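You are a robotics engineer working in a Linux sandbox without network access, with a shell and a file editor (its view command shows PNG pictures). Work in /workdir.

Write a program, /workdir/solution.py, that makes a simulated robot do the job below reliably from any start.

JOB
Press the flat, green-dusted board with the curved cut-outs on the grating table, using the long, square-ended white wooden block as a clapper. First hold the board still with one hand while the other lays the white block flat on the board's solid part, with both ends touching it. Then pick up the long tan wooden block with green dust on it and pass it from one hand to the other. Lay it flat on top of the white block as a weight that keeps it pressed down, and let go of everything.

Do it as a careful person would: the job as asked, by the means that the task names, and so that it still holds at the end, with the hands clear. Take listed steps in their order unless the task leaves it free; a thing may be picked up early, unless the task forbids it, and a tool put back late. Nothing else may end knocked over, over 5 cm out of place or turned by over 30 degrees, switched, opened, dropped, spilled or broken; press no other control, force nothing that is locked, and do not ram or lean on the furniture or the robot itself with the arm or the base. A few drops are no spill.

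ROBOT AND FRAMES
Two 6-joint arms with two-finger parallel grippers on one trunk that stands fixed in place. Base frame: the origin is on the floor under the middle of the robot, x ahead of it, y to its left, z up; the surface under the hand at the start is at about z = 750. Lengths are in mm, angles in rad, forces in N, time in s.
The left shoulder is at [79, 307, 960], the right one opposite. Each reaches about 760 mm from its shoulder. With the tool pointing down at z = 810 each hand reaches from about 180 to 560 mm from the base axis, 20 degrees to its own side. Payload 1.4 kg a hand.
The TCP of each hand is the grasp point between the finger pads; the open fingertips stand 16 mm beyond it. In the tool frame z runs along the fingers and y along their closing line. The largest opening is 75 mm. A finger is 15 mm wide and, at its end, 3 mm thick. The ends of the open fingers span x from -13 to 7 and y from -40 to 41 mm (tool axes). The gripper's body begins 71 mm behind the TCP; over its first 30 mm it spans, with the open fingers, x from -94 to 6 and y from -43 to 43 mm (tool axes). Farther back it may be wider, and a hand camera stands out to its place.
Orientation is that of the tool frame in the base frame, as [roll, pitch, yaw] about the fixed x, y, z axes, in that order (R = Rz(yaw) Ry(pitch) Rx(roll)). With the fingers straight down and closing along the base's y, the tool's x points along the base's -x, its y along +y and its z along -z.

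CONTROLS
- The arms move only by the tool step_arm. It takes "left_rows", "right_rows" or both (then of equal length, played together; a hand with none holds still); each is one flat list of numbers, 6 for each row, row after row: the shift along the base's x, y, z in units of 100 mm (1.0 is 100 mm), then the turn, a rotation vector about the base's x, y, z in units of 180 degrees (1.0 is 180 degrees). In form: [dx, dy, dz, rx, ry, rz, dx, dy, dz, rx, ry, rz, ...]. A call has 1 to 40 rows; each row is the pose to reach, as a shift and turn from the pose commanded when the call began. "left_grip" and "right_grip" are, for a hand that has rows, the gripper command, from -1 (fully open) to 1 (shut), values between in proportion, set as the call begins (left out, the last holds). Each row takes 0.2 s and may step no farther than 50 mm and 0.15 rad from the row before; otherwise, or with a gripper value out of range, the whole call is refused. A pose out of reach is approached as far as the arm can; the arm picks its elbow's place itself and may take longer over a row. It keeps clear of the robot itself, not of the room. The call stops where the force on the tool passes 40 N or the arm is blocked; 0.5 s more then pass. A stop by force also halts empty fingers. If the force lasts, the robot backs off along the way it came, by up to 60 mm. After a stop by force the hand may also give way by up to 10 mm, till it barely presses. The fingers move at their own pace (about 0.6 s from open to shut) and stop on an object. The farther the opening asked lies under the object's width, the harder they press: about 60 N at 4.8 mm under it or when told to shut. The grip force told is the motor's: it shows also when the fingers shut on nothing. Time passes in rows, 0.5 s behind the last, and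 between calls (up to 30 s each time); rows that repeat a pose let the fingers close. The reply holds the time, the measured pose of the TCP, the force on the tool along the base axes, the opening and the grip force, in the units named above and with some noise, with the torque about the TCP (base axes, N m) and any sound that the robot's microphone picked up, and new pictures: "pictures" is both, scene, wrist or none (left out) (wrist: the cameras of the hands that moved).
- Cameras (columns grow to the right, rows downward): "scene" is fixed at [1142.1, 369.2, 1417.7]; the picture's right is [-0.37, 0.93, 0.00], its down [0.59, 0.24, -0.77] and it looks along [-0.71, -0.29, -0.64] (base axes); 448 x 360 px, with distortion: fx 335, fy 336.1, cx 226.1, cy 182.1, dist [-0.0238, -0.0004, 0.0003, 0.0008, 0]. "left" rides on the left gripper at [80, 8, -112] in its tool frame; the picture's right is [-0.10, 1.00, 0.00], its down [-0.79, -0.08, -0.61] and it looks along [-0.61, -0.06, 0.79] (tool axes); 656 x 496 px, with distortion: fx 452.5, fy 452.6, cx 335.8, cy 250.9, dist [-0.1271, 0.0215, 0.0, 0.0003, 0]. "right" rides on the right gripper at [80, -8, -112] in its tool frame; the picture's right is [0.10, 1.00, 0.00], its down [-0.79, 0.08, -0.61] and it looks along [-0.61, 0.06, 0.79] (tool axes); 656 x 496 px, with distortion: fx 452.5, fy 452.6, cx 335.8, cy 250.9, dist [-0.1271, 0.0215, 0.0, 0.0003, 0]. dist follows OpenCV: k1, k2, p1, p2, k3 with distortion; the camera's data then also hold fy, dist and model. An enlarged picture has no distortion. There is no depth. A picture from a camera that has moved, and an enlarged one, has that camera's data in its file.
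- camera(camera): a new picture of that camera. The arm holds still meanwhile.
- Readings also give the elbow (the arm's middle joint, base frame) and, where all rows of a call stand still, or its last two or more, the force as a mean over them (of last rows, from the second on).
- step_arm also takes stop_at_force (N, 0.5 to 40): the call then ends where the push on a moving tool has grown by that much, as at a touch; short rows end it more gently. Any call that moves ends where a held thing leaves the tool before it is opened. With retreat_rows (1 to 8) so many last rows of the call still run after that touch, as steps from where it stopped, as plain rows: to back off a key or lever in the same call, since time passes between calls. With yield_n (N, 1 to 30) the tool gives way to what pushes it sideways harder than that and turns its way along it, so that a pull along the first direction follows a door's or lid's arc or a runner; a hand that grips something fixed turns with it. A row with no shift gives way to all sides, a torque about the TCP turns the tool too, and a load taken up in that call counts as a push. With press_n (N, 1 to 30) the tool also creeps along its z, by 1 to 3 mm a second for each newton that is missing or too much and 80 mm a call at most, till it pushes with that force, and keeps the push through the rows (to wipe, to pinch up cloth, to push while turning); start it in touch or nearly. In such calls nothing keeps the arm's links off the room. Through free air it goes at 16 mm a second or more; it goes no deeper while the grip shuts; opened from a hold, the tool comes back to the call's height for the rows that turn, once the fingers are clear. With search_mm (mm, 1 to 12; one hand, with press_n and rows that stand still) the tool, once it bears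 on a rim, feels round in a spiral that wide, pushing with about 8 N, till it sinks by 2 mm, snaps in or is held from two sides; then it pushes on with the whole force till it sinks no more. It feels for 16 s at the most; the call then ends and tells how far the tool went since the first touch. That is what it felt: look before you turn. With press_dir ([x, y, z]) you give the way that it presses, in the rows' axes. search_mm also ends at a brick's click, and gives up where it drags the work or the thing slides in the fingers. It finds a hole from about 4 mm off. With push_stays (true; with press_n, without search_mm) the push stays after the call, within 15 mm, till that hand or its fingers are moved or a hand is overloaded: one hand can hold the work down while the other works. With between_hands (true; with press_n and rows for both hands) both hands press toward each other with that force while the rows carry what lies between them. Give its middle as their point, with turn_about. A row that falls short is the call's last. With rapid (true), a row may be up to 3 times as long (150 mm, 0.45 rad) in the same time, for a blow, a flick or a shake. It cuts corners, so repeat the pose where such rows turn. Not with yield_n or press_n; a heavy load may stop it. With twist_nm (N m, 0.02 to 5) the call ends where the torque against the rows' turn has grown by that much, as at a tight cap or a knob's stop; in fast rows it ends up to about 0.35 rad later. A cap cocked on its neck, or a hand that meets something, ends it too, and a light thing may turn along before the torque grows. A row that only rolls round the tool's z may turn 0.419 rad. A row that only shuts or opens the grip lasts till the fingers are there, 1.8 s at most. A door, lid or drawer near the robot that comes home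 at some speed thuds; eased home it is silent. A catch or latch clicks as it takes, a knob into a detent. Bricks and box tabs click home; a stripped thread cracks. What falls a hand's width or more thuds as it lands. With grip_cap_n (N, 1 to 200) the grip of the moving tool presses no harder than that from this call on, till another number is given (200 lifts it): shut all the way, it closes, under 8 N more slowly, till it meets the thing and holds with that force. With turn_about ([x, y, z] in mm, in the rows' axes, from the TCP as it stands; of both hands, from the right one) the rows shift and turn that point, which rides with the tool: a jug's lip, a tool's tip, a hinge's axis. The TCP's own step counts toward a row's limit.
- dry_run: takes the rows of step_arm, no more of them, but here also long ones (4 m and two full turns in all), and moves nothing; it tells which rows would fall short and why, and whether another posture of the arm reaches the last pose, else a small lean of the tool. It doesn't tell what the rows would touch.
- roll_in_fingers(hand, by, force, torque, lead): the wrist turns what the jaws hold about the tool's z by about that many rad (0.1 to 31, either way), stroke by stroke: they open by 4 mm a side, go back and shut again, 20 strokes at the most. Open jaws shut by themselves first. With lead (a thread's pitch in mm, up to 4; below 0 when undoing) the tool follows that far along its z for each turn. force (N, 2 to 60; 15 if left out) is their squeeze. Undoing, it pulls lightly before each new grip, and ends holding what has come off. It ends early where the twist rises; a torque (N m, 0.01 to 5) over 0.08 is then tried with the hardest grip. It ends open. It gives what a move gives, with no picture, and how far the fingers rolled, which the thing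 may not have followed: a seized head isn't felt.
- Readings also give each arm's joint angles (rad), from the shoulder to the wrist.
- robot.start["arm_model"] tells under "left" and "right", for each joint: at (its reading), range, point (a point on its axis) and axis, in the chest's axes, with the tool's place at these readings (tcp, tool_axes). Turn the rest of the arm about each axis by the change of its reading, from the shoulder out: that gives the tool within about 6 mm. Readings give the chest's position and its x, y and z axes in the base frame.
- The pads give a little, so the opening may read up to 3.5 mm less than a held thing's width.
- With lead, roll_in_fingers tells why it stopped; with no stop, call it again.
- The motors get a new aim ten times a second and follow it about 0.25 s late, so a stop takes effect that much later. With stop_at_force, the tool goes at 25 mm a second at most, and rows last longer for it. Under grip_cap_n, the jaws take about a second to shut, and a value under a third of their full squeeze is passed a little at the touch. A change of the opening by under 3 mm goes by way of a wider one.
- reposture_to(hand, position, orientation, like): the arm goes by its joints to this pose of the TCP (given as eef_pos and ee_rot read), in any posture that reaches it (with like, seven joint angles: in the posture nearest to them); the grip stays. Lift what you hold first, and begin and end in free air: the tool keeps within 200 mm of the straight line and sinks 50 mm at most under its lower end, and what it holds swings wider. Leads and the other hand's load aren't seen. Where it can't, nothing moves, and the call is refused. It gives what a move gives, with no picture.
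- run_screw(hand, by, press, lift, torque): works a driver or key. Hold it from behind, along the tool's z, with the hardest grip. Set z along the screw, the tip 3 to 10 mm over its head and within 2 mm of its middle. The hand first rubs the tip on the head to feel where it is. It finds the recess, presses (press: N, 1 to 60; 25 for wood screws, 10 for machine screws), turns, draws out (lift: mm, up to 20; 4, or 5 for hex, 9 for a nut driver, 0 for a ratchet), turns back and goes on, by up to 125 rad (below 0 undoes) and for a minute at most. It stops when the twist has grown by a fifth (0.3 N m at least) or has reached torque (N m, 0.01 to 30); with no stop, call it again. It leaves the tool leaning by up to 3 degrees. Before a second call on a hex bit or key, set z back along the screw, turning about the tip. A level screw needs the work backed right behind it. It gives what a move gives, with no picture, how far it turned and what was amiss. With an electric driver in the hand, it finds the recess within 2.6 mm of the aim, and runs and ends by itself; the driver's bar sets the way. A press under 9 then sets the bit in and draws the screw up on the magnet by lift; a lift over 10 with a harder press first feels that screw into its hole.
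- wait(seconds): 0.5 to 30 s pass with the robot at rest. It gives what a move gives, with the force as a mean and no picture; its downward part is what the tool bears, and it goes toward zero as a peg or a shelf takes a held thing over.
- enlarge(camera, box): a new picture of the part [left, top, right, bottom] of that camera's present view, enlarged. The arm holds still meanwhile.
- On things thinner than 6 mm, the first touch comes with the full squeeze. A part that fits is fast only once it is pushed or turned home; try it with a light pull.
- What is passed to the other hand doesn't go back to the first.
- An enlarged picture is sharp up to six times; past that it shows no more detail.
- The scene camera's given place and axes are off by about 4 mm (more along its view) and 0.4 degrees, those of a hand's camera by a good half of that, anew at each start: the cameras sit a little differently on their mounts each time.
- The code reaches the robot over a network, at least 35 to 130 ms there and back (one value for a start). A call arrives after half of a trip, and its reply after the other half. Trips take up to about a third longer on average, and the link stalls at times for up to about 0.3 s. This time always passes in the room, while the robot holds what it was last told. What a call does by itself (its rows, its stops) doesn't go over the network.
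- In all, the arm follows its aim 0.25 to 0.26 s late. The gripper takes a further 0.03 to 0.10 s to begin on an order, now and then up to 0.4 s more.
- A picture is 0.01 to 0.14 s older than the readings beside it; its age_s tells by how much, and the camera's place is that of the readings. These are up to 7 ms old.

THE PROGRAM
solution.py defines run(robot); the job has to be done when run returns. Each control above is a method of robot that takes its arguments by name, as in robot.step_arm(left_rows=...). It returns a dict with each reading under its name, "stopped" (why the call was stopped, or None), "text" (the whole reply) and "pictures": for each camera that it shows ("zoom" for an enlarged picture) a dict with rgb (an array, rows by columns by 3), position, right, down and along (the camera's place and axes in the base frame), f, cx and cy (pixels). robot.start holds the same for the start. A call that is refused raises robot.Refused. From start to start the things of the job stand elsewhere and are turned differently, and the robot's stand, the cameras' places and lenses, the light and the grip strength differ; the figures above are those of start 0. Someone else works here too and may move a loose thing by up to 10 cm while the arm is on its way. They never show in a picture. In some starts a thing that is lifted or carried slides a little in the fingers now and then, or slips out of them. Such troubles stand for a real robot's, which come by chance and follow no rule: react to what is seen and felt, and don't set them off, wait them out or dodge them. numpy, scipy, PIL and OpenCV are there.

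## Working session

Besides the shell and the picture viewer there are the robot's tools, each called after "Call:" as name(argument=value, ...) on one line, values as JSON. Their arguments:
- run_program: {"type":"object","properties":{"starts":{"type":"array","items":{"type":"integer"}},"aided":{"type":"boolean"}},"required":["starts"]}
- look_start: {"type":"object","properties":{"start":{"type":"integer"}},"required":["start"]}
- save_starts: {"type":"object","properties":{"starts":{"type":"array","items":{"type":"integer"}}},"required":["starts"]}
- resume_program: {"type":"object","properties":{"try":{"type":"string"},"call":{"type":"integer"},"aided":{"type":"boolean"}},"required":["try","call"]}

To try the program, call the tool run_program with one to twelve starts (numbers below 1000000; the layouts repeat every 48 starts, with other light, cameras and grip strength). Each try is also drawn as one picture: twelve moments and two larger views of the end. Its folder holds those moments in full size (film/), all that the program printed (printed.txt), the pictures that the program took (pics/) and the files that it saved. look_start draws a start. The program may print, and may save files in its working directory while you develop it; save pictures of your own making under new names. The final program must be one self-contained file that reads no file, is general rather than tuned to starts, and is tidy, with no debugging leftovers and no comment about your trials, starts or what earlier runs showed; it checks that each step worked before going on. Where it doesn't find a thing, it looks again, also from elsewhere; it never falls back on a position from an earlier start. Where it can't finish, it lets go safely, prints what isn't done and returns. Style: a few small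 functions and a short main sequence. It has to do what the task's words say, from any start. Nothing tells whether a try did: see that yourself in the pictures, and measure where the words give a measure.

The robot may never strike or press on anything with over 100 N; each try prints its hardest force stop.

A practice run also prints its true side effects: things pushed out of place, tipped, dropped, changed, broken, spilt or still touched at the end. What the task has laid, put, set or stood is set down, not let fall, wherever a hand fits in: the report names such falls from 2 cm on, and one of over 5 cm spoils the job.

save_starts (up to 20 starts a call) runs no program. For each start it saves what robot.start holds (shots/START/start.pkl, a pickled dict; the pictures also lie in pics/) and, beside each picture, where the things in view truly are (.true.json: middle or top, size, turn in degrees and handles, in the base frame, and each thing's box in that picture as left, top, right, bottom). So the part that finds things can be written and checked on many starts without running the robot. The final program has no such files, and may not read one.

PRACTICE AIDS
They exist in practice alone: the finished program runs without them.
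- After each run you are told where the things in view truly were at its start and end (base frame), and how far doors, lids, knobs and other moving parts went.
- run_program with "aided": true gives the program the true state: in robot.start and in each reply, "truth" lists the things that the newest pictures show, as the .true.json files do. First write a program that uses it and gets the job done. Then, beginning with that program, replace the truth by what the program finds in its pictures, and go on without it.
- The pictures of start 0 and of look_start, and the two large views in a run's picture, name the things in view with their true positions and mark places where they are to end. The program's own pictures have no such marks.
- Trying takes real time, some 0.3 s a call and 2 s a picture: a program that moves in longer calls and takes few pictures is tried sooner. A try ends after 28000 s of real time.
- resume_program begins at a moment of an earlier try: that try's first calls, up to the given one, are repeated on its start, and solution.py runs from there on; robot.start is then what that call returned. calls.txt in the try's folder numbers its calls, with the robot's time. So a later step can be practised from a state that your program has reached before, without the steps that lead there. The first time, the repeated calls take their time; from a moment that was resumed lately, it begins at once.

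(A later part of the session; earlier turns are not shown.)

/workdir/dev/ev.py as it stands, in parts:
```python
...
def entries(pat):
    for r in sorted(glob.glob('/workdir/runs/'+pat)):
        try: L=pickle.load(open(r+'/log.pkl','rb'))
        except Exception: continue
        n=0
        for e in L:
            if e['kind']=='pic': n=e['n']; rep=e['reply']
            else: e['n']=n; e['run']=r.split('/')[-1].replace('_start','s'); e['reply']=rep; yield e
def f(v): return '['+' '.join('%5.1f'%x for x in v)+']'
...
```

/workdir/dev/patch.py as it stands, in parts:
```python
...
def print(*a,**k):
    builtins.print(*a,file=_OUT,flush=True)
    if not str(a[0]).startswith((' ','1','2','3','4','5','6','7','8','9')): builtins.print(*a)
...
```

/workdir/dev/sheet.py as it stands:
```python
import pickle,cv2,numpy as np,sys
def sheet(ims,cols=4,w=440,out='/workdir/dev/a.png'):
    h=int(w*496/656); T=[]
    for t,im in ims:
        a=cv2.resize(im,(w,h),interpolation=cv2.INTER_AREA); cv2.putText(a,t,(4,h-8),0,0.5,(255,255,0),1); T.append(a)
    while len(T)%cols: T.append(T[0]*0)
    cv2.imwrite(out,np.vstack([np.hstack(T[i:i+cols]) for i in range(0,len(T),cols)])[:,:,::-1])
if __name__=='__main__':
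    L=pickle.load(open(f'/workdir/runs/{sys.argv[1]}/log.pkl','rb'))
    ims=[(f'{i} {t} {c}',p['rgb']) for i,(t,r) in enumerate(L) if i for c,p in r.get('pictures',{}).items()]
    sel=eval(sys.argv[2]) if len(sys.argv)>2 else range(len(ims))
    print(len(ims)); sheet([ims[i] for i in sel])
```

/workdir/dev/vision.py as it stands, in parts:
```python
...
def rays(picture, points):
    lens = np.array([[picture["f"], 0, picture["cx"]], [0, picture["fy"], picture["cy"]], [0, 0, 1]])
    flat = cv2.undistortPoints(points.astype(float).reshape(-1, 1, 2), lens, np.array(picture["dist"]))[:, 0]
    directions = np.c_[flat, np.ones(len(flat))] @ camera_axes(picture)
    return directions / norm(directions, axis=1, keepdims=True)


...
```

```bash
cd /workdir/dev; cat vision.py; cat patch.py; cat build.py; cat pk.sh offs.sh tr.sh
```

```text
# ---------------------------------------------------------------- seeing

def ramp(value, zero, one):
    return np.clip((value - zero) / (one - zero), 0, 1)


def tints(rgb, blur):
    """Warmth (red over blue), greenness and brightness of the blurred picture."""
    red, green, blue = cv2.split(np.log(cv2.GaussianBlur(rgb.astype(np.float32), (0, 0), blur) + 6))
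    return red - blue, 2 * green - red - blue, np.exp((red + green + blue) / 3)


def colour_masks(rgb, scale):
    """How well each pixel fits each kind of surface; scale is in pixels per mm."""
    warm, green, light = tints(rgb, 0.7)
    mean_warm, mean_green, _ = tints(rgb, max(2 * scale, 0.7))
    lit = 0.5 * ramp(light, 30, 60) + 0.5 * ramp(light, 60, 130)
    white = lit * ramp(green, 0.18, 0.09) * ramp(warm, 0.4, 0.22) * ramp(warm, -0.25, -0.13)
    bar = np.ones((2 * int(3 * scale) + 1,) * 2, np.uint8)
    return {
        "wood": ramp(warm, 0.08, 0.3) * ramp(light, 12, 24),
        "white": cv2.morphologyEx(white, cv2.MORPH_OPEN, bar),
        "dusty": lit * ramp(mean_green, 0.04, 0.12) * ramp(mean_warm, -0.24, -0.08) * ramp(mean_warm, 0.6, 0.3),
        "green": ramp(light, 40, 80) * ramp(green, 0.1, 0.2) * ramp(warm, 0.15, -0.05),
    }


class Thing:
    """An upright prism, kept as points round each face with the edge's direction and the face's normal."""

    def __init__(self, name, outline, height, top_colour, side_colours, area, leeway):
        self.name, self.height, self.area, self.leeway = name, height, area, leeway
        self.last_seen, self.misses = None, 0
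        top = np.c_[outline, np.full(len(outline), height / 2)]
        low = top - [0, 0, height]
        faces = [(top, top_colour)]
        faces += [(np.array([top[i - 1], low[i - 1], low[i], top[i]]), c) for i, c in enumerate(side_colours)]
        self.corners, self.rims = np.r_[top, low], {}
        spacing = norm(top - np.roll(top, 1, 0), axis=1).sum() / 160
        for face, colour in faces:
            normal = np.cross(face, np.roll(face, -1, 0)).sum(0)
            for a, b in zip(face, np.roll(face, -1, 0)):
                count = int(norm(b - a) / spacing) + 1
                self.rims.setdefault(colour, []).extend(
                    (a + (b - a) * (i + 0.5) / count, (b - a) / norm(b - a), normal) for i in range(count))
        self.rims = {colour: np.array(rim, np.float32) for colour, rim in self.rims.items()}

    def note(self, pose, fault="is not to be seen"):
        """Keep where the thing is seen; None means that it has to be searched for."""
        self.last_seen = pose
        if pose is None:
            self.misses += 1
            raise Trouble(f"the {self.name} {fault}")


def rectangle(length, width):
    return np.array([(1, 1), (-1, 1), (-1, -1), (1, -1)]) * (length / 2, width / 2)


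BOARD_OUTLINE = [(-286, -122), (-135, -145), (-172, -90), (-190, -50), (-176, 45), (-152, 110), (-77, 42), (-38, -48),
                 (-37, -95), (-46, -172), (62, -170), (8, -122), (-16, -70), (-19, -10), (-8, 40), (15, 78), (55, 97),
                 (110, 88), (160, 52), (194, 8), (206, -25), (242, 10), (268, 55), (286, 112), (-262, 168)]
BOARD = Thing("board", BOARD_OUTLINE, 22, "green", ["wood"] * 25,
              (frame(620, 80, TABLE + 11), (220, 220, 0, 30, 0, 0)), (110, 110, 10, 20, 0, 0))
WHITE = Thing("white block", rectangle(235, 50), 48, "white", ["wood", "white"] * 2,
              (frame(450, -170, TABLE + 24), (250, 480, 0, 100, 0, 0)), (110, 110, 30, 40, 0, 0))
DUSTY = Thing("dusty block", rectangle(228, 50), 45, "dusty", ["wood"] * 4,
              (frame(450, -170, TABLE + 22.5), (250, 480, 0, 100, 0, 0)), (110, 110, 30, 40, 0, 0))


def camera_axes(picture):
    return np.array([picture["right"], picture["down"], picture["along"]])


def pixels(picture, points):
    """Columns and rows of points given in the camera's axes, with x, y and z along the second last index."""
    depth = np.where(points[..., 2, :] > 15, points[..., 2, :], np.nan)
    x, y = points[..., 0, :] / depth, points[..., 1, :] / depth
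    k1, k2 = map(float, picture.get("dist", (0, 0))[:2])
    square = x * x + y * y
    bend = 1 + square * (k1 + k2 * square)
    return picture["f"] * bend * x + picture["cx"], picture.get("fy", picture["f"]) * bend * y + picture["cy"]


def contrast(picture, mask, rim, turns, centres, reach):
    """For many poses: the mask reach mm inside each rim point less the mask as far outside (NaN where out of
    sight), and the rim's length in the picture there."""
    axes = camera_axes(picture)
    turns, centres = (axes @ turns).astype(np.float32), ((centres - picture["position"]) @ axes.T).astype(np.float32)
    facing = -np.einsum("nij,ni->nj", turns, centres) @ rim[:, 2].T > (rim[:, 0] * rim[:, 2]).sum(1)
    points = turns @ rim[:, 0].T + centres[..., None]
    u, v = pixels(picture, points)
    u_on, v_on = pixels(picture, points + turns @ rim[:, 1].T)
    length = np.hypot(u_on - u, v_on - v) + 1e-6
    gain = np.maximum(reach * picture["f"] / points[:, 2].clip(15), 1.5).astype(np.float32) / length
    du, dv = (v_on - v) * gain, (u - u_on) * gain
    inside, outside = (cv2.remap(mask, np.nan_to_num(u + s * du, nan=-9), np.nan_to_num(v + s * dv, nan=-9),
                                 cv2.INTER_LINEAR, borderValue=np.nan) for s in (1, -1))
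    return np.where(facing, inside - outside, np.nan), length


def silhouette(picture, pose, corners):
    """The outline, in the picture, of the convex body with these corners."""
    points = np.asarray(corners) @ pose[:3, :3].T + pose[:3, 3] - picture["position"]
    outline = np.column_stack(pixels(picture, camera_axes(picture) @ points.T))
    return cv2.convexHull(np.nan_to_num(outline).clip(-5000, 5000).astype(np.int32))


def clear_view(picture):
    """1 where the picture shows the room, NaN where the gripper or its load is in the way."""
    clear = np.ones(picture["rgb"].shape[:2], np.float32)
    for outline in picture.get("hidden", ()):
        cv2.fillConvexPoly(clear, outline, np.nan)
    return clear


def fit(picture, thing, guess, spread, pivot=(0, 0, 0)):
    """The best score, and its pose, within spread (as in frame) of the guess, turning about a point of the thing."""
    random, spread = np.random.default_rng(0), np.array(spread, float)
    scale = picture["f"] / norm(guess[:3, 3] - picture["position"])
    masks, clear = colour_masks(picture["rgb"], scale), clear_view(picture)
    grain = np.array([1, 0.6, 0.6, 0.5, 0.4, 0.4])
    tries = random.uniform(-1, 1, (int(np.clip(np.prod(1 + spread / grain / 5), 2000, 40000)), 6))
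    for blur in (12, 10, 8, 6, 5, 4, 3, 3, 2, 2, 1.5, 1.2, 1, 0.8, 0.8):
        soft = {colour: cv2.GaussianBlur(masks[colour], (0, 0), max(0.4 * blur * scale, 0.6)) * clear for colour in thing.rims}
        scores = []
        for shifts in np.array_split(tries * spread, len(tries) // 4000 + 1):
            turns = guess[:3, :3] @ Rotation.from_euler("ZYX", shifts[:, 3:], degrees=True).as_matrix()
            centres = guess[:3, 3] + (shifts[:, :3] + pivot) @ guess[:3, :3].T - turns @ pivot
            steps, lengths = np.concatenate([contrast(picture, soft[colour], rim[::int(blur / 3) + 1], turns, centres, blur)
                                             for colour, rim in thing.rims.items()], axis=2)
            scores.append(np.nansum((steps - 0.25) * lengths, 1) / steps.shape[1] / scale)
        tries = tries[np.argsort(0.001 * (tries ** 2).sum(1) - np.concatenate(scores))][:2000]
        distinct = np.unique(np.round(tries * spread / (grain * blur ** 2 / 3)), axis=0, return_index=True)[1]
        best = tries[np.sort(distinct)[:int(20 * blur) + 20]]
        a, b, c = best[(random.random((3, 800)) ** 2 * len(best)).astype(int)]
        jitter = np.minimum(grain * blur / (spread + 1e-6), 0.3) * random.normal(size=a.shape) * random.random((800, 1))
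        tries = np.r_[best, np.clip(a + 0.5 * (b - c) * random.integers(0, 2, (800, 1)) + jitter, -1, 1)]
    pose = guess @ frame(*pivot) @ frame(*best[0] * spread) @ inv(frame(*pivot))
    steps, lengths = np.concatenate([contrast(picture, soft[colour], rim, pose[None, :3, :3], pose[None, :3, 3], 3)
                                     for colour, rim in thing.rims.items()], axis=2)
    return np.nansum(steps * lengths) / max(lengths[np.isfinite(steps)].sum(), 80 * scale), pose


def find(least, *search):
    score, pose = fit(*search)
    return pose if score > least else None


def rays(picture, points):
    lens = np.array([[picture["f"], 0, picture["cx"]], [0, picture["fy"], picture["cy"]], [0, 0, 1]])
    flat = cv2.undistortPoints(points.astype(float).reshape(-1, 1, 2), lens, np.array(picture["dist"]))[:, 0]
    directions = np.c_[flat, np.ones(len(flat))] @ camera_axes(picture)
    return directions / norm(directions, axis=1, keepdims=True)


def grating_tilt(picture):
    """The small turn that makes the grating's bars run along x and y; None if too few of them are seen."""
    grey = (16 * np.sqrt(cv2.cvtColor(picture["rgb"], cv2.COLOR_RGB2GRAY).astype(float))).astype(np.uint8)
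    lines = cv2.createLineSegmentDetector().detect(grey)[0].reshape(-1, 2, 2)
    length = norm(lines[:, 0] - lines[:, 1], axis=1)
    u, v = lines.mean(1).astype(int).T
    masks = colour_masks(picture["rgb"], 2)
    clear = cv2.blur(10 * np.isnan(clear_view(picture)) + masks["wood"] + masks["white"], (17, 17))[v, u] < 0.1
    first, last = rays(picture, lines[:, 0]), rays(picture, lines[:, 1])
    keep = clear & (length > 12) & (first[:, 2] < -0.15)
    planes, middles, length = np.cross(first, last)[keep], (first + last)[keep] / 2, length[keep]
    planes /= norm(planes, axis=1, keepdims=True)
    turn, each = np.eye(3), np.arange(len(planes))
    for tolerance in np.radians([6, 5, 4, 3, 3, 2, 2, 1.5, 1, 1, 0.7, 0.7, 0.5, 0.5]):
        normals, lever = planes @ turn.T, np.sqrt(1 - (middles @ turn.T)[:, :2] ** 2)
        axis = np.argmin(abs(normals[:, :2] / lever), axis=1)
        miss = (normals[:, :2] / lever)[each, axis]
        slope = np.cross(normals, np.eye(3)[axis]) / lever[each, axis, None]
        weighted = slope.T * np.minimum(length, 40) / (1 + (miss / tolerance) ** 2) ** 2
        turn = Rotation.from_rotvec(-np.linalg.solve(weighted @ slope + np.eye(3), weighted @ miss)).as_matrix() @ turn
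    quality = np.linalg.eigvalsh(weighted @ slope)[0]
    print('      tilt', np.degrees(Rotation.from_matrix(turn).as_rotvec()).round(1), round(quality))
    return turn if quality > 40 else None


# ---- development only
import pickle, sys, time, traceback
LOG=[]; TRUTH={}
import builtins
_OUT=open('trace.txt','w')
def print(*a,**k):
    builtins.print(*a,file=_OUT,flush=True)
    if not str(a[0]).startswith((' ','1','2','3','4','5','6','7','8','9')): builtins.print(*a)
KEY={'white block':'white wooden block','dusty block':'dusty wooden block','board':'routed offcut'}
def _stack():
    return '/'.join(f.name for f in traceback.extract_stack() if f.filename==traceback.extract_stack()[-1].filename and f.name not in ('_stack','run','_run','call','find','fit','persist','lay_clapper','lay_weight','sight','fetch','<genexpr>','step','<lambda>'))
def _f(v): return '['+' '.join('%.1f'%x for x in v)+']'
class Spy:
    def __init__(s,r): s._r=r; s.start=r.start; s.Refused=r.Refused; s.n=0
    def __getattr__(s,name):
        def call(**k):
            r=getattr(s._r,name)(**k); s.n+=1
            for t in r.get('truth') or []: TRUTH[t['name']]=dict(t,at=r.get('time_s'))
            if name=='dry_run':
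                if 'every row' not in r['text']: print('      dry',r['text'][:160].replace('\n',' '))
                return r
            h='left' if 'left_rows' in k or k.get('camera')=='left' else 'right'
            if name=='step_arm':
                extra=[x for x in r['text'].split('\n') if not x.startswith(('time_s','left_','right_','chest','stops so far','left joints','right joints'))]
                print('%3d %5.1f %s %s p%s F%s w%.1f %.0f'%(s.n,r['time_s'],_stack(),h[0].upper(),_f(r[h+'_eef_pos']),_f(r[h+'_wrist_force']),r[h+'_grip_width'],r[h+'_gripper_force']),extra or '',('R'+_f(r['right_eef_pos'][2:])+_f(r['right_wrist_force'])) if 'set_down' in _stack() else '')
            if r.get('pictures'): LOG.append(dict(kind='pic',n=s.n,tag=_stack(),reply=r))
            return r
        return call
_fit=fit
def fit(picture,thing,guess,spread,pivot=(0,0,0)):
    t0=time.process_time(); score,got=_fit(picture,thing,guess,spread,pivot); t0=time.process_time()-t0
    t=TRUTH.get(KEY[thing.name]); g=parts(got)
    print('      fit',_stack().split('/')[-2:][0],thing.name,'%.2f'%score,_f(g),('err %s tilt %s'%(_f(np.r_[g[:3]-t['centre'],(g[3]-t['yaw']+90)%180-90]),t['tilt'])) if t else '')
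    LOG.append(dict(kind='find',tag=_stack(),thing=thing.name,guess=guess,spread=spread,pivot=pivot,TRUTH=dict(TRUTH),got=got,score=score,truth=t,picture=picture))
    return score,got
_run=run
def run(robot):
    for t in robot.start.get('truth') or []: TRUTH[t['name']]=dict(t,at=0)
    try: _run(Spy(robot))
    except Exception: traceback.print_exc(file=sys.stdout)
    finally: pickle.dump(LOG,open('log.pkl','wb'))
import sys
mode=sys.argv[1]; vis=sys.argv[2] if len(sys.argv)>2 else 'vision.py'
s=open('/workdir/dev/core.py').read().replace('#VISION\n','\n'+open('/workdir/dev/'+vis).read()+'\n')
if mode!='final': s+=open('/workdir/dev/patch.py').read()+'USE_TRUTH=%s\n'%(mode=='truth')
open('/workdir/solution.py','w').write(s); compile(s,'s','exec')
#!/bin/bash
./tr.sh $1 $2 $3 600 | grep -vE "make_room|^ dry|release" | sed -e 's/hand out of reach, approached as far as the arm can: row [0-9]* //' -e 's/ (1 is at the shoulder)//' -e 's/; the commanded pose now lies[^"]*//' -e 's/ 0 0\] err/] err/' -e 's/fit pick//' -e 's/pick\///' | cut -c1-${4:-280}
#!/bin/bash
for r in /workdir/runs/$1; do echo -n "${r##*_}: "; grep -E "^      off |Trouble|stopped|short by" $r/trace.txt | sed -e 's/  */ /g' -e 's/ off \(.\)[a-z]* block /\1/' -e 's/\[ /[/' | awk '{if($0~/short by/){if($1!="dry")printf "(reach@%s) ",$1}else if($0~/stopped/){printf "(stop@%s) ",$1}else if($0~/^[wd]\[/){gsub(/\]/,"");split(substr($0,3),a," "); printf "%s[%.0f %.0f %.0f %.0f %.0f %.0f] ",substr($0,1,1),a[1],a[2],a[3],a[4],a[5],a[6]}else printf "%s ",substr($0,1,120)}'; echo; done
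#!/bin/bash
# tr.sh RUN from to : compact trace
awk '/^      (tilt|score|grasp|fit|off)/{printf " |%s",$0;next}{printf "\n%s",$0}' /workdir/runs/$1/trace.txt | sed -e 's/  */ /g' -e 's/\.0\([] ,]\)/\1/g' -e 's/check_load/chk/g' -e 's/ block//' | awk -v a=${2:-0} -v b=${3:-999} '{if($1+0>0)n=$1+0} n>=a&&n<=b' | cut -c1-${4:-260}
```

```bash
cd /workdir/dev; ls ../runs | grep 022; ./offs.sh '022_*'; for s in 23 27; do echo "== $s"; grep -vE "^ +(tilt|fit|grasp|off|dry)|^ *[0-9]+ " ../runs/022_*_$s/trace.txt; done
```

```text
022_start11
022_start13
022_start20
022_start23
022_start25
022_start27
022_start28
022_start29
start11: w[-10 -14 53 0 -0 -1] w[-1 -1 19 -1 0 2] w[0 6 0 0 0 0] (reach@51) w[1 6 0 0 0 0] (reach@73) Trouble: the dusty block is not where it was expected. d[-11 -6 44 1 1 1] d[6 -2 23 -0 -0 0] d[-0 7 0 0 0 0] d[-4 0 0 -0 0 0] d[-4 0 0 -0 0 0] 
start13: (reach@24) w[-5 -1 45 1 1 -0] w[2 -1 21 0 -0 0] w[9 -1 0 -0 0 0] w[11 -1 0 -0 0 0] (reach@86) d[-9 -4 38 1 4 -0] d[2 -0 24 0 -0 -1] d[7 2 0 0 0 0] d[14 0 0 0 0 0] 
start20: w[2 -6 47 -0 -0 -1] w[6 -1 26 0 -1 -1] w[-5 8 0 0 0 0] w[-2 -0 0 -0 0 0] w[-2 -0 0 -0 0 0] Trouble: the dusty block is not where it was expected. d[6 -4 55 1 -1 -1] d[4 -1 23 -0 -1 0] d[-8 6 0 0 0 0] d[-5 1 0 -0 0 0] d[-5 1 0 -0 0 0] 
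start23: Trouble: the white block is not where it was expected. (reach@29) (reach@30) (reach@31) (reach@32) Trouble: the right hand does not get to its place. w[-15 -6 43 1 0 0] w[-2 1 18 -0 1 -0] w[12 5 0 0 0 0] w[12 5 0 0 0 0] d[-10 -7 38 -0 2 -3] d[4 -2 28 -1 -1 -0] d[4 4 0 0 0 0] d[4 4 0 0 0 0] 
start25: (stop@25) Trouble: the white block is not in the right hand. Trouble: the white block is not where it was expected. (stop@59) Trouble: the white block is not in the left hand. (reach@73) (reach@74) (reach@75) (reach@76) Trouble: the left hand does not get to its place. (reach@101) w[2 -5 44 1 2 -3] w[-1 1 11 -0 1 -1] w[-8 2 0 -0 0 0] w[-8 2 0 -0 0 0] d[8 -2 47 1 0 -0] d[-4 -0 11 0 1 0] d[-10 0 0 -0 0 0] d[-9 1 0 -0 0 0] 
start27: Trouble: the white block is not where it was expected. (reach@30) (reach@31) (reach@32) Trouble: the left hand does not get to its place. w[-10 -4 40 -4 3 -3] w[6 2 26 -1 -1 -0] w[10 -2 0 0 0 0] w[10 -2 0 0 0 0] d[-8 2 49 1 0 -3] d[2 4 21 -0 -0 0] d[-2 -3 0 -1 0 0] d[-2 -3 0 -1 0 0] 
start28: Trouble: the white block is not to be seen. Trouble: the white block is not to be seen. Trouble: the white block is not to be seen. Trouble: the white block is not to be seen. Trouble: the white block is not to be seen. Trouble: the white block is not where it was expected. Trouble: the white block is not where it was expected. Trouble: the white block is not where it was expected. Trouble: the white block is out of reach. w[9 -11 48 1 -1 1] w[0 -0 21 0 -0 -0] w[-4 3 0 0 0 0] w[-4 4 0 0 0 0] d[5 -9 50 1 -0 0] d[2 -0 22 0 -0 -0] d[-10 2 0 0 0 0] d[-10 2 0 0 0 0] 
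start29: (reach@18) (reach@19) (reach@20) (stop@24) Trouble: the white block is not in the left hand. w[-2 -3 47 0 1 -1] w[0 1 21 0 -0 -0] w[-1 1 0 -0 0 0] w[-1 1 0 -0 0 0] d[2 0 47 1 0 0] d[-2 -0 20 0 0 -0] d[-6 2 0 0 0 0] d[-6 2 0 0 0 0] 
== 23
== 27grep: ../runs/022_*_23/trace.txt: No such file or directory
grep: ../runs/022_*_27/trace.txt: No such file or directory
```

```bash
cd /workdir/dev; echo == 23; ./pk.sh 022_start23 1 50 240; echo; echo == 27; ./pk.sh 022_start27 1 50 240
```

```text
== 23
white left [ 325. -182. 778. -4. -30. 0.]
 9 14.8 move L p[325 -181 886.5] F[2.3 -3.8 1.5] w74.8 0 | tilt [-5.7 -3.1 4.4] 1021 |  white 0.82 [369.8 -171.1 757.3 -4.5] err [0.8 10.9 -16.7 0.5] tilt 0
 11 18.1 move L p[323.3 -168.4 830] F[-0.2 -0.7 -0.6] w74.8 0 | tilt [-2.9 -2.2 4.3] 1246 |  white 0.44 [372.3 -249 773.9 -4.7] err [6.3 5 -0.1 0.3] tilt 0
Trouble: the white is not where it was expected.
white right [ 313. -244. 778. -5. -28. 0.]
 23 31.2 move R p[314.7 -243 887.4] F[5.3 0.3 1.9] w75 0 | tilt [ 0.1 1.6 -1.3] 961 |  white 0.98 [360.7 -252.2 778.8 -4.6] err [-5.3 1.8 4.8 0.4] tilt 0
 25 34.4 move R p[299.7 -247 849.1] F[-0.4 0 1.5] w75 0 | tilt [ 0.2 1.5 -1.6] 1266 |  white 0.99 [363.1 -252 778.6 -4.6] err [-2.9 2 4.6 0.4] tilt 0
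 27 38.4 settle R p[304.1 -248.4 830.9] F[0 0.7 2.6] w75 0 | tilt [ 0.1 1.5 -1.2] 1388 |  white 0.99 [361 -253.1 778.6 -4.6] err [-5 0.9 4.6 0.4] tilt 0
 29 41.8 settle R p[303.5 -247.6 809.7] F[0.5 -0.3 1.7] w75 0 ["right (row 3: the arm would meet the robot's body; short by 8 mm and 0 rad)"] 
 30 42.6 settle R p[303.5 -247.6 809.7] F[0.2 0.3 1.3] w75 0 ["right (row 1: the arm would meet the robot's body; short by 9 mm and 0 rad)"] 
 31 43.4 settle R p[303.4 -247.6 809.7] F[0.2 -0.2 2.4] w75 0 ["right (row 1: the arm would meet the robot's body; short by 9 mm and 0 rad)"] 
 32 44.2 settle R p[303.4 -247.7 809.6] F[0.1 0.9 2.3] w75 0 ["right (row 1: the arm would meet the robot's body; short by 9 mm and 0 rad)"] 
Trouble: the right hand does not get to its place.
white right [ 285. -247. 783. -5. 0. 0.]
 49 52.8 move R p[289.3 -245.5 895.2] F[2.9 0.5 1.8] w75 0 | tilt [-0.3 1.4 -1.7] 276 |  white 0.98 [361.7 -252.9 776.5 -4.8] err [-4.3 1.1 2.5 0.2] tilt 0

== 27
white left [ 327. -123. 778. -0. -30. -0.]
 9 13.8 move L p[327.2 -125.2 891.5] F[-4.6 9.7 -1.8] w74.8 0 | tilt [1.2 0.5 0.6] 523 |  white 0.99 [376.1 -127.4 778 0.1] err [2.1 -7.4 4 0.1] tilt 0
 11 17.3 move L p[331.8 -128.3 850.9] F[-1.4 2.4 1.6] w74.8 0 | tilt [1.3 0.7 0.5] 608 |  white 0.47 [354.3 -179.6 777.3 -3.2] err [4.3 -5.6 3.3 -0.2] tilt 0
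Trouble: the white is not where it was expected.
white left [ 309. -177. 781. -3. -22. 0.]
 21 31.9 move L p[309.8 -175.1 891.9] F[-3.8 8.8 -0.2] w74.8 0 | tilt [1.8 0.9 0.6] 652 |  white 0.98 [346.2 -195.2 780.4 -4] err [1.2 -11.2 6.4 -0] tilt 0
 23 36 move L p[301 -189.4 845.7] F[-3 6.8 0.2] w74.8 0 | tilt [1.4 0.9 0.6] 882 |  white 0.98 [345.8 -193.5 777.4 -3.9] err [0.8 -9.5 3.4 0.1] tilt 0
 25 39.5 settle L p[302.3 -192.1 832.9] F[0.8 -1.3 -0.3] w74.8 0 
 26 40.2 settle L p[300.7 -189.7 823.2] F[1.7 -6.1 0] w74.8 0 
 27 41.1 settle L p[301.4 -190.1 829] F[4.6 -12.7 0.4] w74.8 0 | tilt [1.6 1. 0.6] 1016 |  white 0.99 [346.1 -194 778.1 -3.9] err [1.1 -10 4.1 0.1] tilt 0
 29 46 settle L p[302.2 -194.6 797.2] F[3.7 -6.9 0.1] w74.8 0 
 30 46.7 settle L p[301.9 -194.2 796.5] F[0.4 -1.9 0.9] w74.8 0 ["left (row 1: the arm would meet the robot's body; short by 8 mm and 0.017 rad)"] 
 31 47.5 settle L p[301.8 -194.1 796.5] F[0.2 -1.2 1.2] w74.8 0 ["left (row 1: the arm would meet the robot's body; short by 8 mm and 0.017 rad)"] 
 32 48.3 settle L p[301.8 -194.1 796.4] F[1.3 -1.1 0.9] w74.8 0 ["left (row 1: the arm would meet the robot's body; short by 8 mm and 0.017 rad)"] 
Trouble: the left hand does not get to its place.
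white right [ 270. -189. 782. -4. 0. 0.]
 49 59.6 move R p[270.3 -187.1 893.9] F[0.7 -0.8 2.4] w75.3 0 | tilt [-0.5 -2.2 -3.4] 332 |  white 0.98 [345.3 -187.5 774.3 -3.9] err [0.3 -3.5 0.3 0.1] tilt 0
```

```bash
cd /workdir/dev; echo == 25; ./pk.sh 022_start25 1 105 220
```

```text
== 25
white right [ 394. -171. 778. 14. -28. 0.]
 13 12.3 move R p[394.3 -172.1 889.4] F[4.1 1 2] w74.6 0 | tilt [-0.9 1.2 0.3] 811 |  white 0.99 [444.5 -149.2 779.8 12] err [-3.5 1.8 5.8 0] tilt 0
 15 15.7 move R p[387.6 -162.9 851.5] F[1.4 0 1.9] w74.6 0 | tilt [-1. 0.9 0.4] 1108 |  white 0.99 [455.1 -145.6 775.4 11.5] err [7.1 5.4 1.4 -0.5] tilt 0
 17 19.7 settle R p[391.1 -158 822.9] F[-2.5 -1.4 2.8] w74.6 0 
 18 20.5 settle R p[395.9 -157.7 825.8] F[-1.9 -0.7 -1.4] w74.6 0 | tilt [-0.9 1.2 0.6] 1099 |  white 0.95 [451.5 -146.6 775.4 11.6] err [3.5 4.4 1.4 -0.4] tilt 0
 20 25.3 settle R p[398.4 -155.8 785.7] F[-1.3 -1.9 3.2] w74.6 0 
 21 26.2 settle R p[393 -158 778.1] F[-3.1 -1.6 2.1] w74.6 0 | tilt [-0.7 1.3 0.6] 527 |  white 0.93 [450.9 -145.1 774.1 11.6] err [2.9 5.9 0.1 -0.4] tilt 0
 23 29.5 take/fingers R p[392.8 -158.3 777.6] F[-2.2 -0.4 1.7] w49.8 54 | tilt [-0.8 1.1 0.5] 626 | fit take white 0.90 [452 -146.2 774.3 11.6 -0.6 -0.3] err [4 5.8 0.3 -0.4] tilt 0 | grasp [-60.3 0.1 3.9 -0.5 -27.8 0.5]
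 25 33.4 lift/carry/move R p[390 -159.8 891.5] F[0.3 -0.4 -0.6] w0 42 ['stopped in row 7 (right hand): the held thing left the tool; the commanded pose is now the measured one'] 
Trouble: the white is not in the right hand.
white right [ 379. -180. 778. 15. -28. -0.]
 37 44.4 move R p[382.5 -180.6 893] F[-1.1 -1 1.4] w74.8 0 | tilt [-0.8 1.1 0.5] 950 |  white 0.99 [435.6 -156.3 776.3 13.9] err [4.6 4.7 2.3 -0.1] tilt 0
 39 48.5 move R p[376.7 -173.5 847.4] F[0.4 -0.6 2.2] w74.8 0 | tilt [-0.9 1.1 0.4] 869 |  white 0.53 [396.4 -122.1 774.7 13.5] err [5.4 5.9 0.7 -0.5] tilt 0
Trouble: the white is not where it was expected.
white left [ 353. -133. 779. 14. -30. 0.]
 47 60.3 move L p[353.6 -132.7 892.9] F[-5.1 11.8 -2.6] w75.2 0 | tilt [ 3.4 0.9 -1.6] 781 |  white 0.88 [361.9 -121.8 779.7 15.4] err [-5.1 -13.8 5.7 -0.6] tilt 0
 49 63.8 move L p[316.3 -133.8 837.9] F[3.5 -10.8 -1.8] w75.2 0 | tilt [ 3.6 0.9 -1.8] 675 |  white 0.99 [364.7 -121 778.6 15.3] err [-2.3 -13 4.6 -0.7] tilt 0
 51 66.6 settle L p[319.6 -133 831.1] F[3.1 -7.4 -0.3] w75.2 0 | tilt [ 3.7 1.1 -1.7] 809 |  white 0.99 [367.5 -119.7 778.1 15.4] err [0.5 -11.7 4.1 -0.6] tilt 0
 53 71 settle L p[328.2 -135 796.3] F[0.8 -2.8 1.4] w75.2 0 
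 54 72.2 settle L p[323.7 -130.2 779.1] F[-3.3 8 0.5] w75.2 0 
 55 72.9 settle L p[323.5 -130 779.7] F[-2.9 7 -0.1] w75.2 0 | tilt [ 3.8 1.2 -1.6] 618 |  white 0.92 [360.9 -122.1 776.3 15.3] err [-6.1 -14.1 2.3 -0.7] tilt 0
 57 76.3 take/fingers L p[323.7 -130 779.8] F[-2 5.4 1.3] w50 54 | tilt [ 3.6 1.1 -1.7] 387 | fit take white 0.92 [361.4 -122.5 777.5 15.4 -0.9 0.4] err [-6.6 -14.5 3.5 -0.6] tilt 0 | grasp [-38.3 2.9 2.9 0.1 -29. 0.2]
 59 80.2 lift/carry/move L p[322.5 -130.7 886.9] F[0.6 1 -1.4] w0.4 38 ['stopped in row 6 (left hand): the held thing left the tool; the commanded pose is now the measured one'] 
Trouble: the white is not in the left hand.
white left [ 321. -127. 778. 20. -30. -0.]
 67 94.9 move L p[321.6 -127.4 893.7] F[-4.6 10.4 -1.8] w75 0 | tilt [ 3.6 1. -1.4] 682 |  white 0.94 [351.9 -120.5 778.2 18.3] err [-5.1 -13.5 4.2 0.3] tilt 0
 69 98.8 move L p[310.7 -135.7 849.2] F[2.5 -3.3 1.8] w75 0 | tilt [ 3.8 1.1 -1.4] 951 |  white 0.99 [353 -120.7 777.3 18.3] err [-4 -13.7 3.3 0.3] tilt 0
 71 103.1 settle L p[309.5 -134.7 826.6] F[0.9 -0.8 0.8] w75 0 | tilt [ 3.8 1.1 -1.4] 732 |  white 0.99 [354 -120.2 777.1 18.4] err [-3 -13.2 3.1 0.4] tilt 0
 73 107 settle L p[310.6 -136.5 810.1] F[-1 4.6 1.9] w75 0 ["left (row 3: the arm would meet the robot's body; short by 7 mm and 0 rad)"] 
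 74 107.7 settle L p[310.7 -136 809.5] F[-0.4 0.9 0.8] w75 0 ["left (row 1: the arm would meet the robot's body; short by 10 mm and 0 rad)"] 
 75 108.5 settle L p[310.7 -135.9 809.5] F[-1.2 1.1 1.4] w75 0 ["left (row 1: the arm would meet the robot's body; short by 10 mm and 0 rad)"] 
 76 109.3 settle L p[310.7 -135.9 809.4] F[-0.3 1 1.4] w75 0 ["left (row 1: the arm would meet the robot's body; short by 9 mm and 0 rad)"] 
Trouble: the left hand does not get to its place.
white left [ 311. -134. 781. 18. -22. 0.]
 85 121.3 move L p[310.5 -131.1 894.2] F[0.3 1.7 0.6] w75 0 | tilt [ 3.1 1. -1.8] 718 |  white 0.98 [351.6 -121.7 778.9 18] err [-5.4 -14.7 4.9 -0] tilt 0
 87 124.9 move L p[309.3 -136.7 848.6] F[-4.2 10.2 -1] w75 0 | tilt [ 3.3 1. -1.7] 674 |  white 0.98 [352.6 -121.2 777.7 18.1] err [-4.4 -14.2 3.7 0.1] tilt 0
 89 128.7 settle L p[310.9 -137.2 829.7] F[1.8 -2.6 0.9] w75 0 | tilt [ 3.4 1. -1.7] 572 |  white 0.99 [353 -121.1 778.1 18.2] err [-4 -14.1 4.1 0.2] tilt 0
 91 133.6 settle L p[310 -137 785.6] F[0.4 -0.1 1.3] w75 0 
 92 134.4 settle L p[310.6 -134.9 781.3] F[-1.3 1.8 1.2] w75 0 | tilt [ 3.3 1.4 -1.8] 358 |  white 0.89 [352 -121.3 776.8 18.2] err [-5 -14.3 2.8 0.2] tilt 0
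 94 138.5 take/fingers L p[310.4 -134.2 780.4] F[-1.3 1.3 1.2] w49.7 54 | tilt [ 3.4 1.2 -1.8] 494 | fit take white 0.85 [352.8 -123.1 776.9 18.7 -0.3 -0.3] err [-5.2 -14.1 2.9 -0.3] tilt 0 | grasp [-43.8 3.1 3.8 -0.8 -2
 96 141.6 lift/carry/move L p[304.3 -126.2 874] F[-5.3 9 -5.6] w49.7 54 | tilt [ 3. 1.4 -2.1] 434 | fit chk white 0.91 [346.8 -115.4 867.2 18.4 5.2 3.1] err [-4.2 -13.4 3.2 -0.6] tilt 6 | grasp [-44.1 3.3 2.6 -0.5 -25.5 
 99 148.6 carry/move L p[581.2 206.6 884] F[-2.1 0.5 -3.7] w49.6 54 
100 149.8 hold_board/fingers R p[319.8 -380.1 989.3] F[-1.6 -0.1 -0.1] w0.3 42 
101 152.7 hold_board/move R p[493.2 -37.1 939.9] F[-1.9 -1.7 0.4] w0.3 42 ['right (row 12: joint 4 at its end; short by 10 mm and 0.017 rad)'] | tilt [-1.2 2.2 0.5] 224 | fit hold_board board 0.39 [720 108.9 771 -2.3] er
103 156.4 hold_board/move R p[503.8 12.3 829.7] F[9.2 6.1 0.4] w0.3 41 | tilt [-1.3 1. 0.4] 403 | fit hold_board board 0.53 [718.1 111.6 765.9 -1.2] err [-0.9 4.6 4.9 -1.2] tilt 0
105 160.2 hold_board/settle R p[505.9 12.9 814.3] F[-2.8 -1.9 0.5] w0.3 41 
```

```bash
cd /workdir/dev; ./pk.sh 022_start28 1 75 200; cat sh3.py; cat ev.py
```

```text
white right [231. -80. 778. 1. -8. 0.]
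 17 15.1 move R p[230.6 -83.1 885.3] F[-3.1 -4.3 -0.7] w75.4 0 | tilt [0.5 0.8 0.4] 239 |  white 0.97 [304.4 -68.8 775.1 0] err [5.4 1.2 1.1 0] tilt 0
 19 18.8 move R p[234.5 -66.3 846.5] F[2.7 2.4 1.2] w75.4 0 | tilt [0.5 0.8 0.3] 280 |  white 0.80 [303.8 -67.5 773.9 -0] err [4.8 2.5 -0.1 -0] tilt 0
 21 22.4 settle R p[229.6 -66.3 826.9] F[1.1 -0.7 1.5] w75.4 0 | tilt [0.5 0.6 0.3] 267 |  white 0.63 [313.3 -67.7 773.7 -0.1] err [14.3 2.3 -0.3 -0.1] tilt 0
 23 27.4 settle R p[238.7 -67.3 777.3] F[-0.5 -0.1 1.6] w75.4 0 | tilt [ 0.9 -1.2 1.2] 11 |  white 0.07 [399.3 -177.8 803.7 -7.3] err [100.3 -107.8 29.7 -7.3] tilt 0
Trouble: the white is not to be seen.
 29 37.2 locate/lookouts/move L p[293.9 378.9 997.9] F[6.2 2 2.9] w75 0 | tilt [-1.4 0.8 -1.7] 60 | fit locate white 0.27 [541 170.5 774 -15.8] err [242 240.5 0 -15.8] tilt 0
 31 41.3 locate/lookouts/move L p[288.4 142.3 1000.8] F[-3.6 2.3 -3] w75 0 | tilt [ 0.6 1. -2. ] 102 | fit locate white 0.35 [302.8 -79.8 774 -0.7] err [3.8 -9.8 0 -0.7] tilt 0
 33 44.1 locate/lookouts/park/move L p[288.4 142.1 1000.9] F[-2.4 3.2 -1.4] w75 0 
 34 46.1 locate/lookouts/park/move L p[318.8 378.8 990.8] F[-6.5 -2.7 -3.9] w75 0 
 35 46.9 locate/lookouts/move R p[294.9 -380.3 999.1] F[3.5 -0.8 2] w75.4 0 | tilt [ 1.8 -0.8 0.4] 315 | fit locate white 0.37 [250.2 -540.5 774 -85.4] err [-48.8 -470.5 0 -85.4] tilt 0
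 37 51.2 locate/lookouts/move R p[284.6 -142.8 1000.1] F[-5.2 -3.2 -3.9] w75.4 0 | tilt [ 1.3 -0. 0.1] 189 | fit locate white 0.52 [305.4 -69.7 774 0.3] err [6.4 0.3 0 0.3] tilt 0
 39 54.7 locate/lookouts/park/move R p[284.7 -142.7 1000.2] F[-2.2 -2.3 -1.6] w75.4 0 
 40 56.7 locate/lookouts/park/move R p[320.4 -376.8 989.8] F[-4.6 0.9 -2.1] w75.4 0 
white right [231. -70. 778. 0. -8. -0.]
 51 61.1 move R p[229.1 -71.8 887.8] F[-2 -3.8 -0.6] w75.4 0 | tilt [0.5 0.7 0.3] 232 |  white 0.98 [304.4 -68.4 775.1 -0] err [5.4 1.6 1.1 -0] tilt 0
 53 64.7 move R p[233.5 -65 848.9] F[0.8 0 2.7] w75.4 0 | tilt [0.4 0.7 0.3] 281 |  white 0.80 [304.4 -67.8 773.9 -0] err [5.4 2.2 -0.1 -0] tilt 0
 55 68.5 settle R p[230.7 -67.4 824.9] F[-1.5 -3.6 0.6] w75.4 0 | tilt [0.5 0.7 0.5] 257 |  white 0.62 [313.5 -68.1 773.9 -0] err [14.5 1.9 -0.1 -0] tilt 0
 57 73.6 settle R p[241 -68.6 778.5] F[-0.6 -0.4 2.2] w75.4 0 | tilt [0.6 0.1 0.8] 20 |  white 0.16 [378.2 36.9 797.5 2.5] err [79.2 106.9 23.5 2.5] tilt 0
Trouble: the white is not to be seen.
white right [231. -80. 778. 1. -8. 0.]
 74 87.8 move R p[228.9 -84 888.4] F[-2.2 -2.8 -0.3] w75.4 0 | tilt [0.5 0.8 0.4] 275 |  white 0.96 [304.2 -68.3 775.2 0] err [5.2 1.7 1.2 0] tilt 0
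from ev import *
ims=[]
for e in entries(sys.argv[1]):
    if eval(sys.argv[2],dict(t=e['tag'],n=e['n'],th=e['thing'],r=e['run'])):
        ims.append(('%s %d %s %.2f'%(e['run'],e['n'],e['tag'][:12],e['score']),draw(e['picture'],TH[e['thing']],e['got'])))
print(len(ims)); sheet(ims[:30],int(sys.argv[3]) if len(sys.argv)>3 else 4,int(sys.argv[4]) if len(sys.argv)>4 else 420)
import pickle,sys,glob,time,cv2,numpy as np
src=open('/workdir/dev/core.py').read().replace('#VISION\n',open('/workdir/dev/vision.py').read())
exec(src)
from sheet import sheet
TH={t.name:t for t in (WHITE,DUSTY,BOARD)}
def draw(c,thing,pose,im=None,col=(255,0,255)):
    im=c['rgb'].copy() if im is None else im
    rim=np.concatenate(list(thing.rims.values())); P=rim[:,0]@pose[:3,:3].T+pose[:3,3]
    vis=((c['position']-P)*(rim[:,2]@pose[:3,:3].T)).sum(1)>0
    u,v=pixels(c,camera_axes(c)@(P-c['position']).T)
    for a,b in zip(u[vis],v[vis]):
        if np.isfinite(a) and abs(a)<5000 and abs(b)<5000: cv2.circle(im,(int(round(a)),int(round(b))),2 if im.shape[1]>500 else 0,col,-1)
    return im
def entries(pat):
    for r in sorted(glob.glob('/workdir/runs/'+pat)):
        try: L=pickle.load(open(r+'/log.pkl','rb'))
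        except Exception: continue
        n=0
        for e in L:
            if e['kind']=='pic': n=e['n']; rep=e['reply']
            else: e['n']=n; e['run']=r.split('/')[-1].replace('_start','s'); e['reply']=rep; yield e
def f(v): return '['+' '.join('%5.1f'%x for x in v)+']'
if __name__=='__main__':
    ims=[]
    for e in entries(sys.argv[1]):
        if not eval(sys.argv[2],dict(t=e['tag'],n=e['n'],th=e['thing'],r=e['run'])): continue
        th=TH[e['thing']]; t0=time.time(); seen=0; sc,pose=fit(e['picture'],th,e['guess'],e['spread']); t=e['truth']; p=parts(pose)
        print(e['run'],e['n'],e['tag'].replace('fetch/','')[:22].ljust(22),th.name[:5],'err',f(np.r_[p[:3]-t['centre'],(p[3]-t['yaw']+90)%180-90]),'pitch/roll',f(p[4:]),'tilt',t['tilt'],'%.2f %d %.1fs'%(sc,seen,time.time()-t0))
        ims.append(('%s %d %.2f'%(e['run'],e['n'],sc),draw(e['picture'],th,pose)))
    sheet(ims[:30],6,300)
```

```bash
cd /workdir/dev; python3 sh3.py '022_start28' "th=='white block' and n<42" 4 420
```

```text
9
```

View /workdir/dev/a.png

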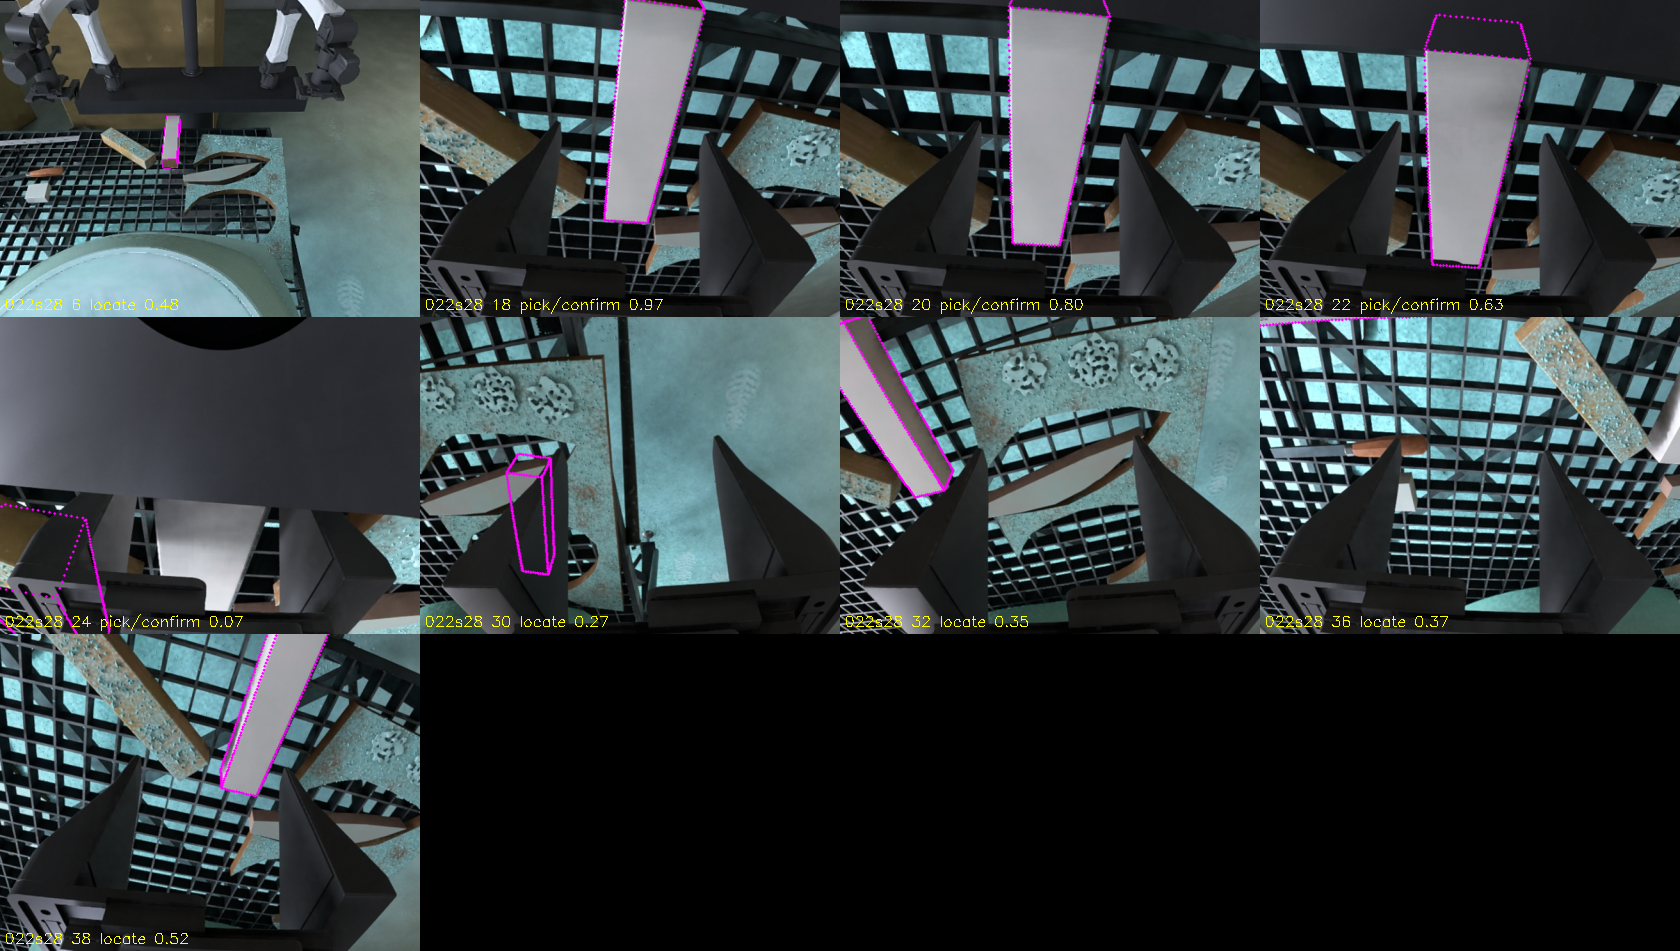

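```bash
cd /workdir/dev; cat > t_plate.py <<'E'
from ev import *
for e in entries('022_start28'):
    if e['thing']=='white block' and 'confirm' in e['tag'] and e['n']<120:
        p=e['picture']; g=p['rgb'].astype(float).mean(2)
        # bottom edge of dark slab along the block's column
        t=e['truth']
        col=slice(330,360)
        prof=g[:,col].mean(1)
        v=np.argmax(prof>110)
        r=rays(p,np.array([[345.,v]]))[0]
        print(e['n'],v,f(p['position']),f(r*100), 'x at z=800..880',f([p['position'][0]+r[0]/r[2]*(z-p['position'][2]) for z in (798,820,840,860,880)]))
E
python3 t_plate.py
```

```text
18 3 [139.0 -93.8 986.6] [ 25.2   5.2 -96.6] x at z=800..880 [188.2 182.5 177.2 172.0 166.8]
20 20 [139.2 -73.7 945.1] [ 30.8   4.4 -95.0] x at z=800..880 [187.0 179.8 173.3 166.9 160.4]
22 87 [134.4 -72.7 925.4] [ 43.5   4.7 -89.9] x at z=800..880 [196.2 185.5 175.8 166.1 156.4]
24 296 [144.6 -73.1 876.3] [ 77.7   8.1 -62.4] x at z=800..880 [242.1 214.7 189.9 165.0 140.1]
52 4 [137.1 -79.2 989.0] [ 25.8   2.8 -96.6] x at z=800..880 [188.1 182.2 176.9 171.5 166.2]
54 20 [137.8 -72.6 946.5] [ 31.7   4.1 -94.8] x at z=800..880 [187.4 180.0 173.4 166.7 160.0]
56 85 [136.8 -74.6 923.5] [ 42.8   4.7 -90.3] x at z=800..880 [196.3 185.9 176.4 166.9 157.4]
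58 304 [146.1 -74.6 877.4] [ 79.1   8.3 -60.6] x at z=800..880 [249.7 221.0 194.9 168.8 142.7]
75 4 [135.6 -92.5 989.0] [ 26.4   4.2 -96.4] x at z=800..880 [187.9 181.9 176.4 170.9 165.5]
77 13 [138.6 -72.4 947.3] [ 30.6   4.7 -95.1] x at z=800..880 [186.6 179.5 173.1 166.6 160.2]
79 94 [135.0 -72.9 924.2] [ 43.7   4.3 -89.8] x at z=800..880 [196.4 185.7 176.0 166.3 156.5]
81 297 [144.8 -73.5 876.1] [ 78.1   8.8 -61.8] x at z=800..880 [243.4 215.7 190.4 165.1 139.9]
109 0 [139.2 -79.8 989.3] [ 25.6   2.4 -96.6] x at z=800..880 [190.0 184.2 178.9 173.6 168.2]
111 19 [138.9 -72.5 943.9] [ 31.2   4.5 -94.9] x at z=800..880 [186.8 179.6 173.0 166.4 159.9]
113 90 [135.2 -74.3 924.2] [ 43.6   5.4 -89.8] x at z=800..880 [196.4 185.7 176.0 166.3 156.6]
115 303 [144.1 -71.8 876.6] [ 78.6   8.6 -61.2] x at z=800..880 [245.1 216.8 191.1 165.4 139.7]
```

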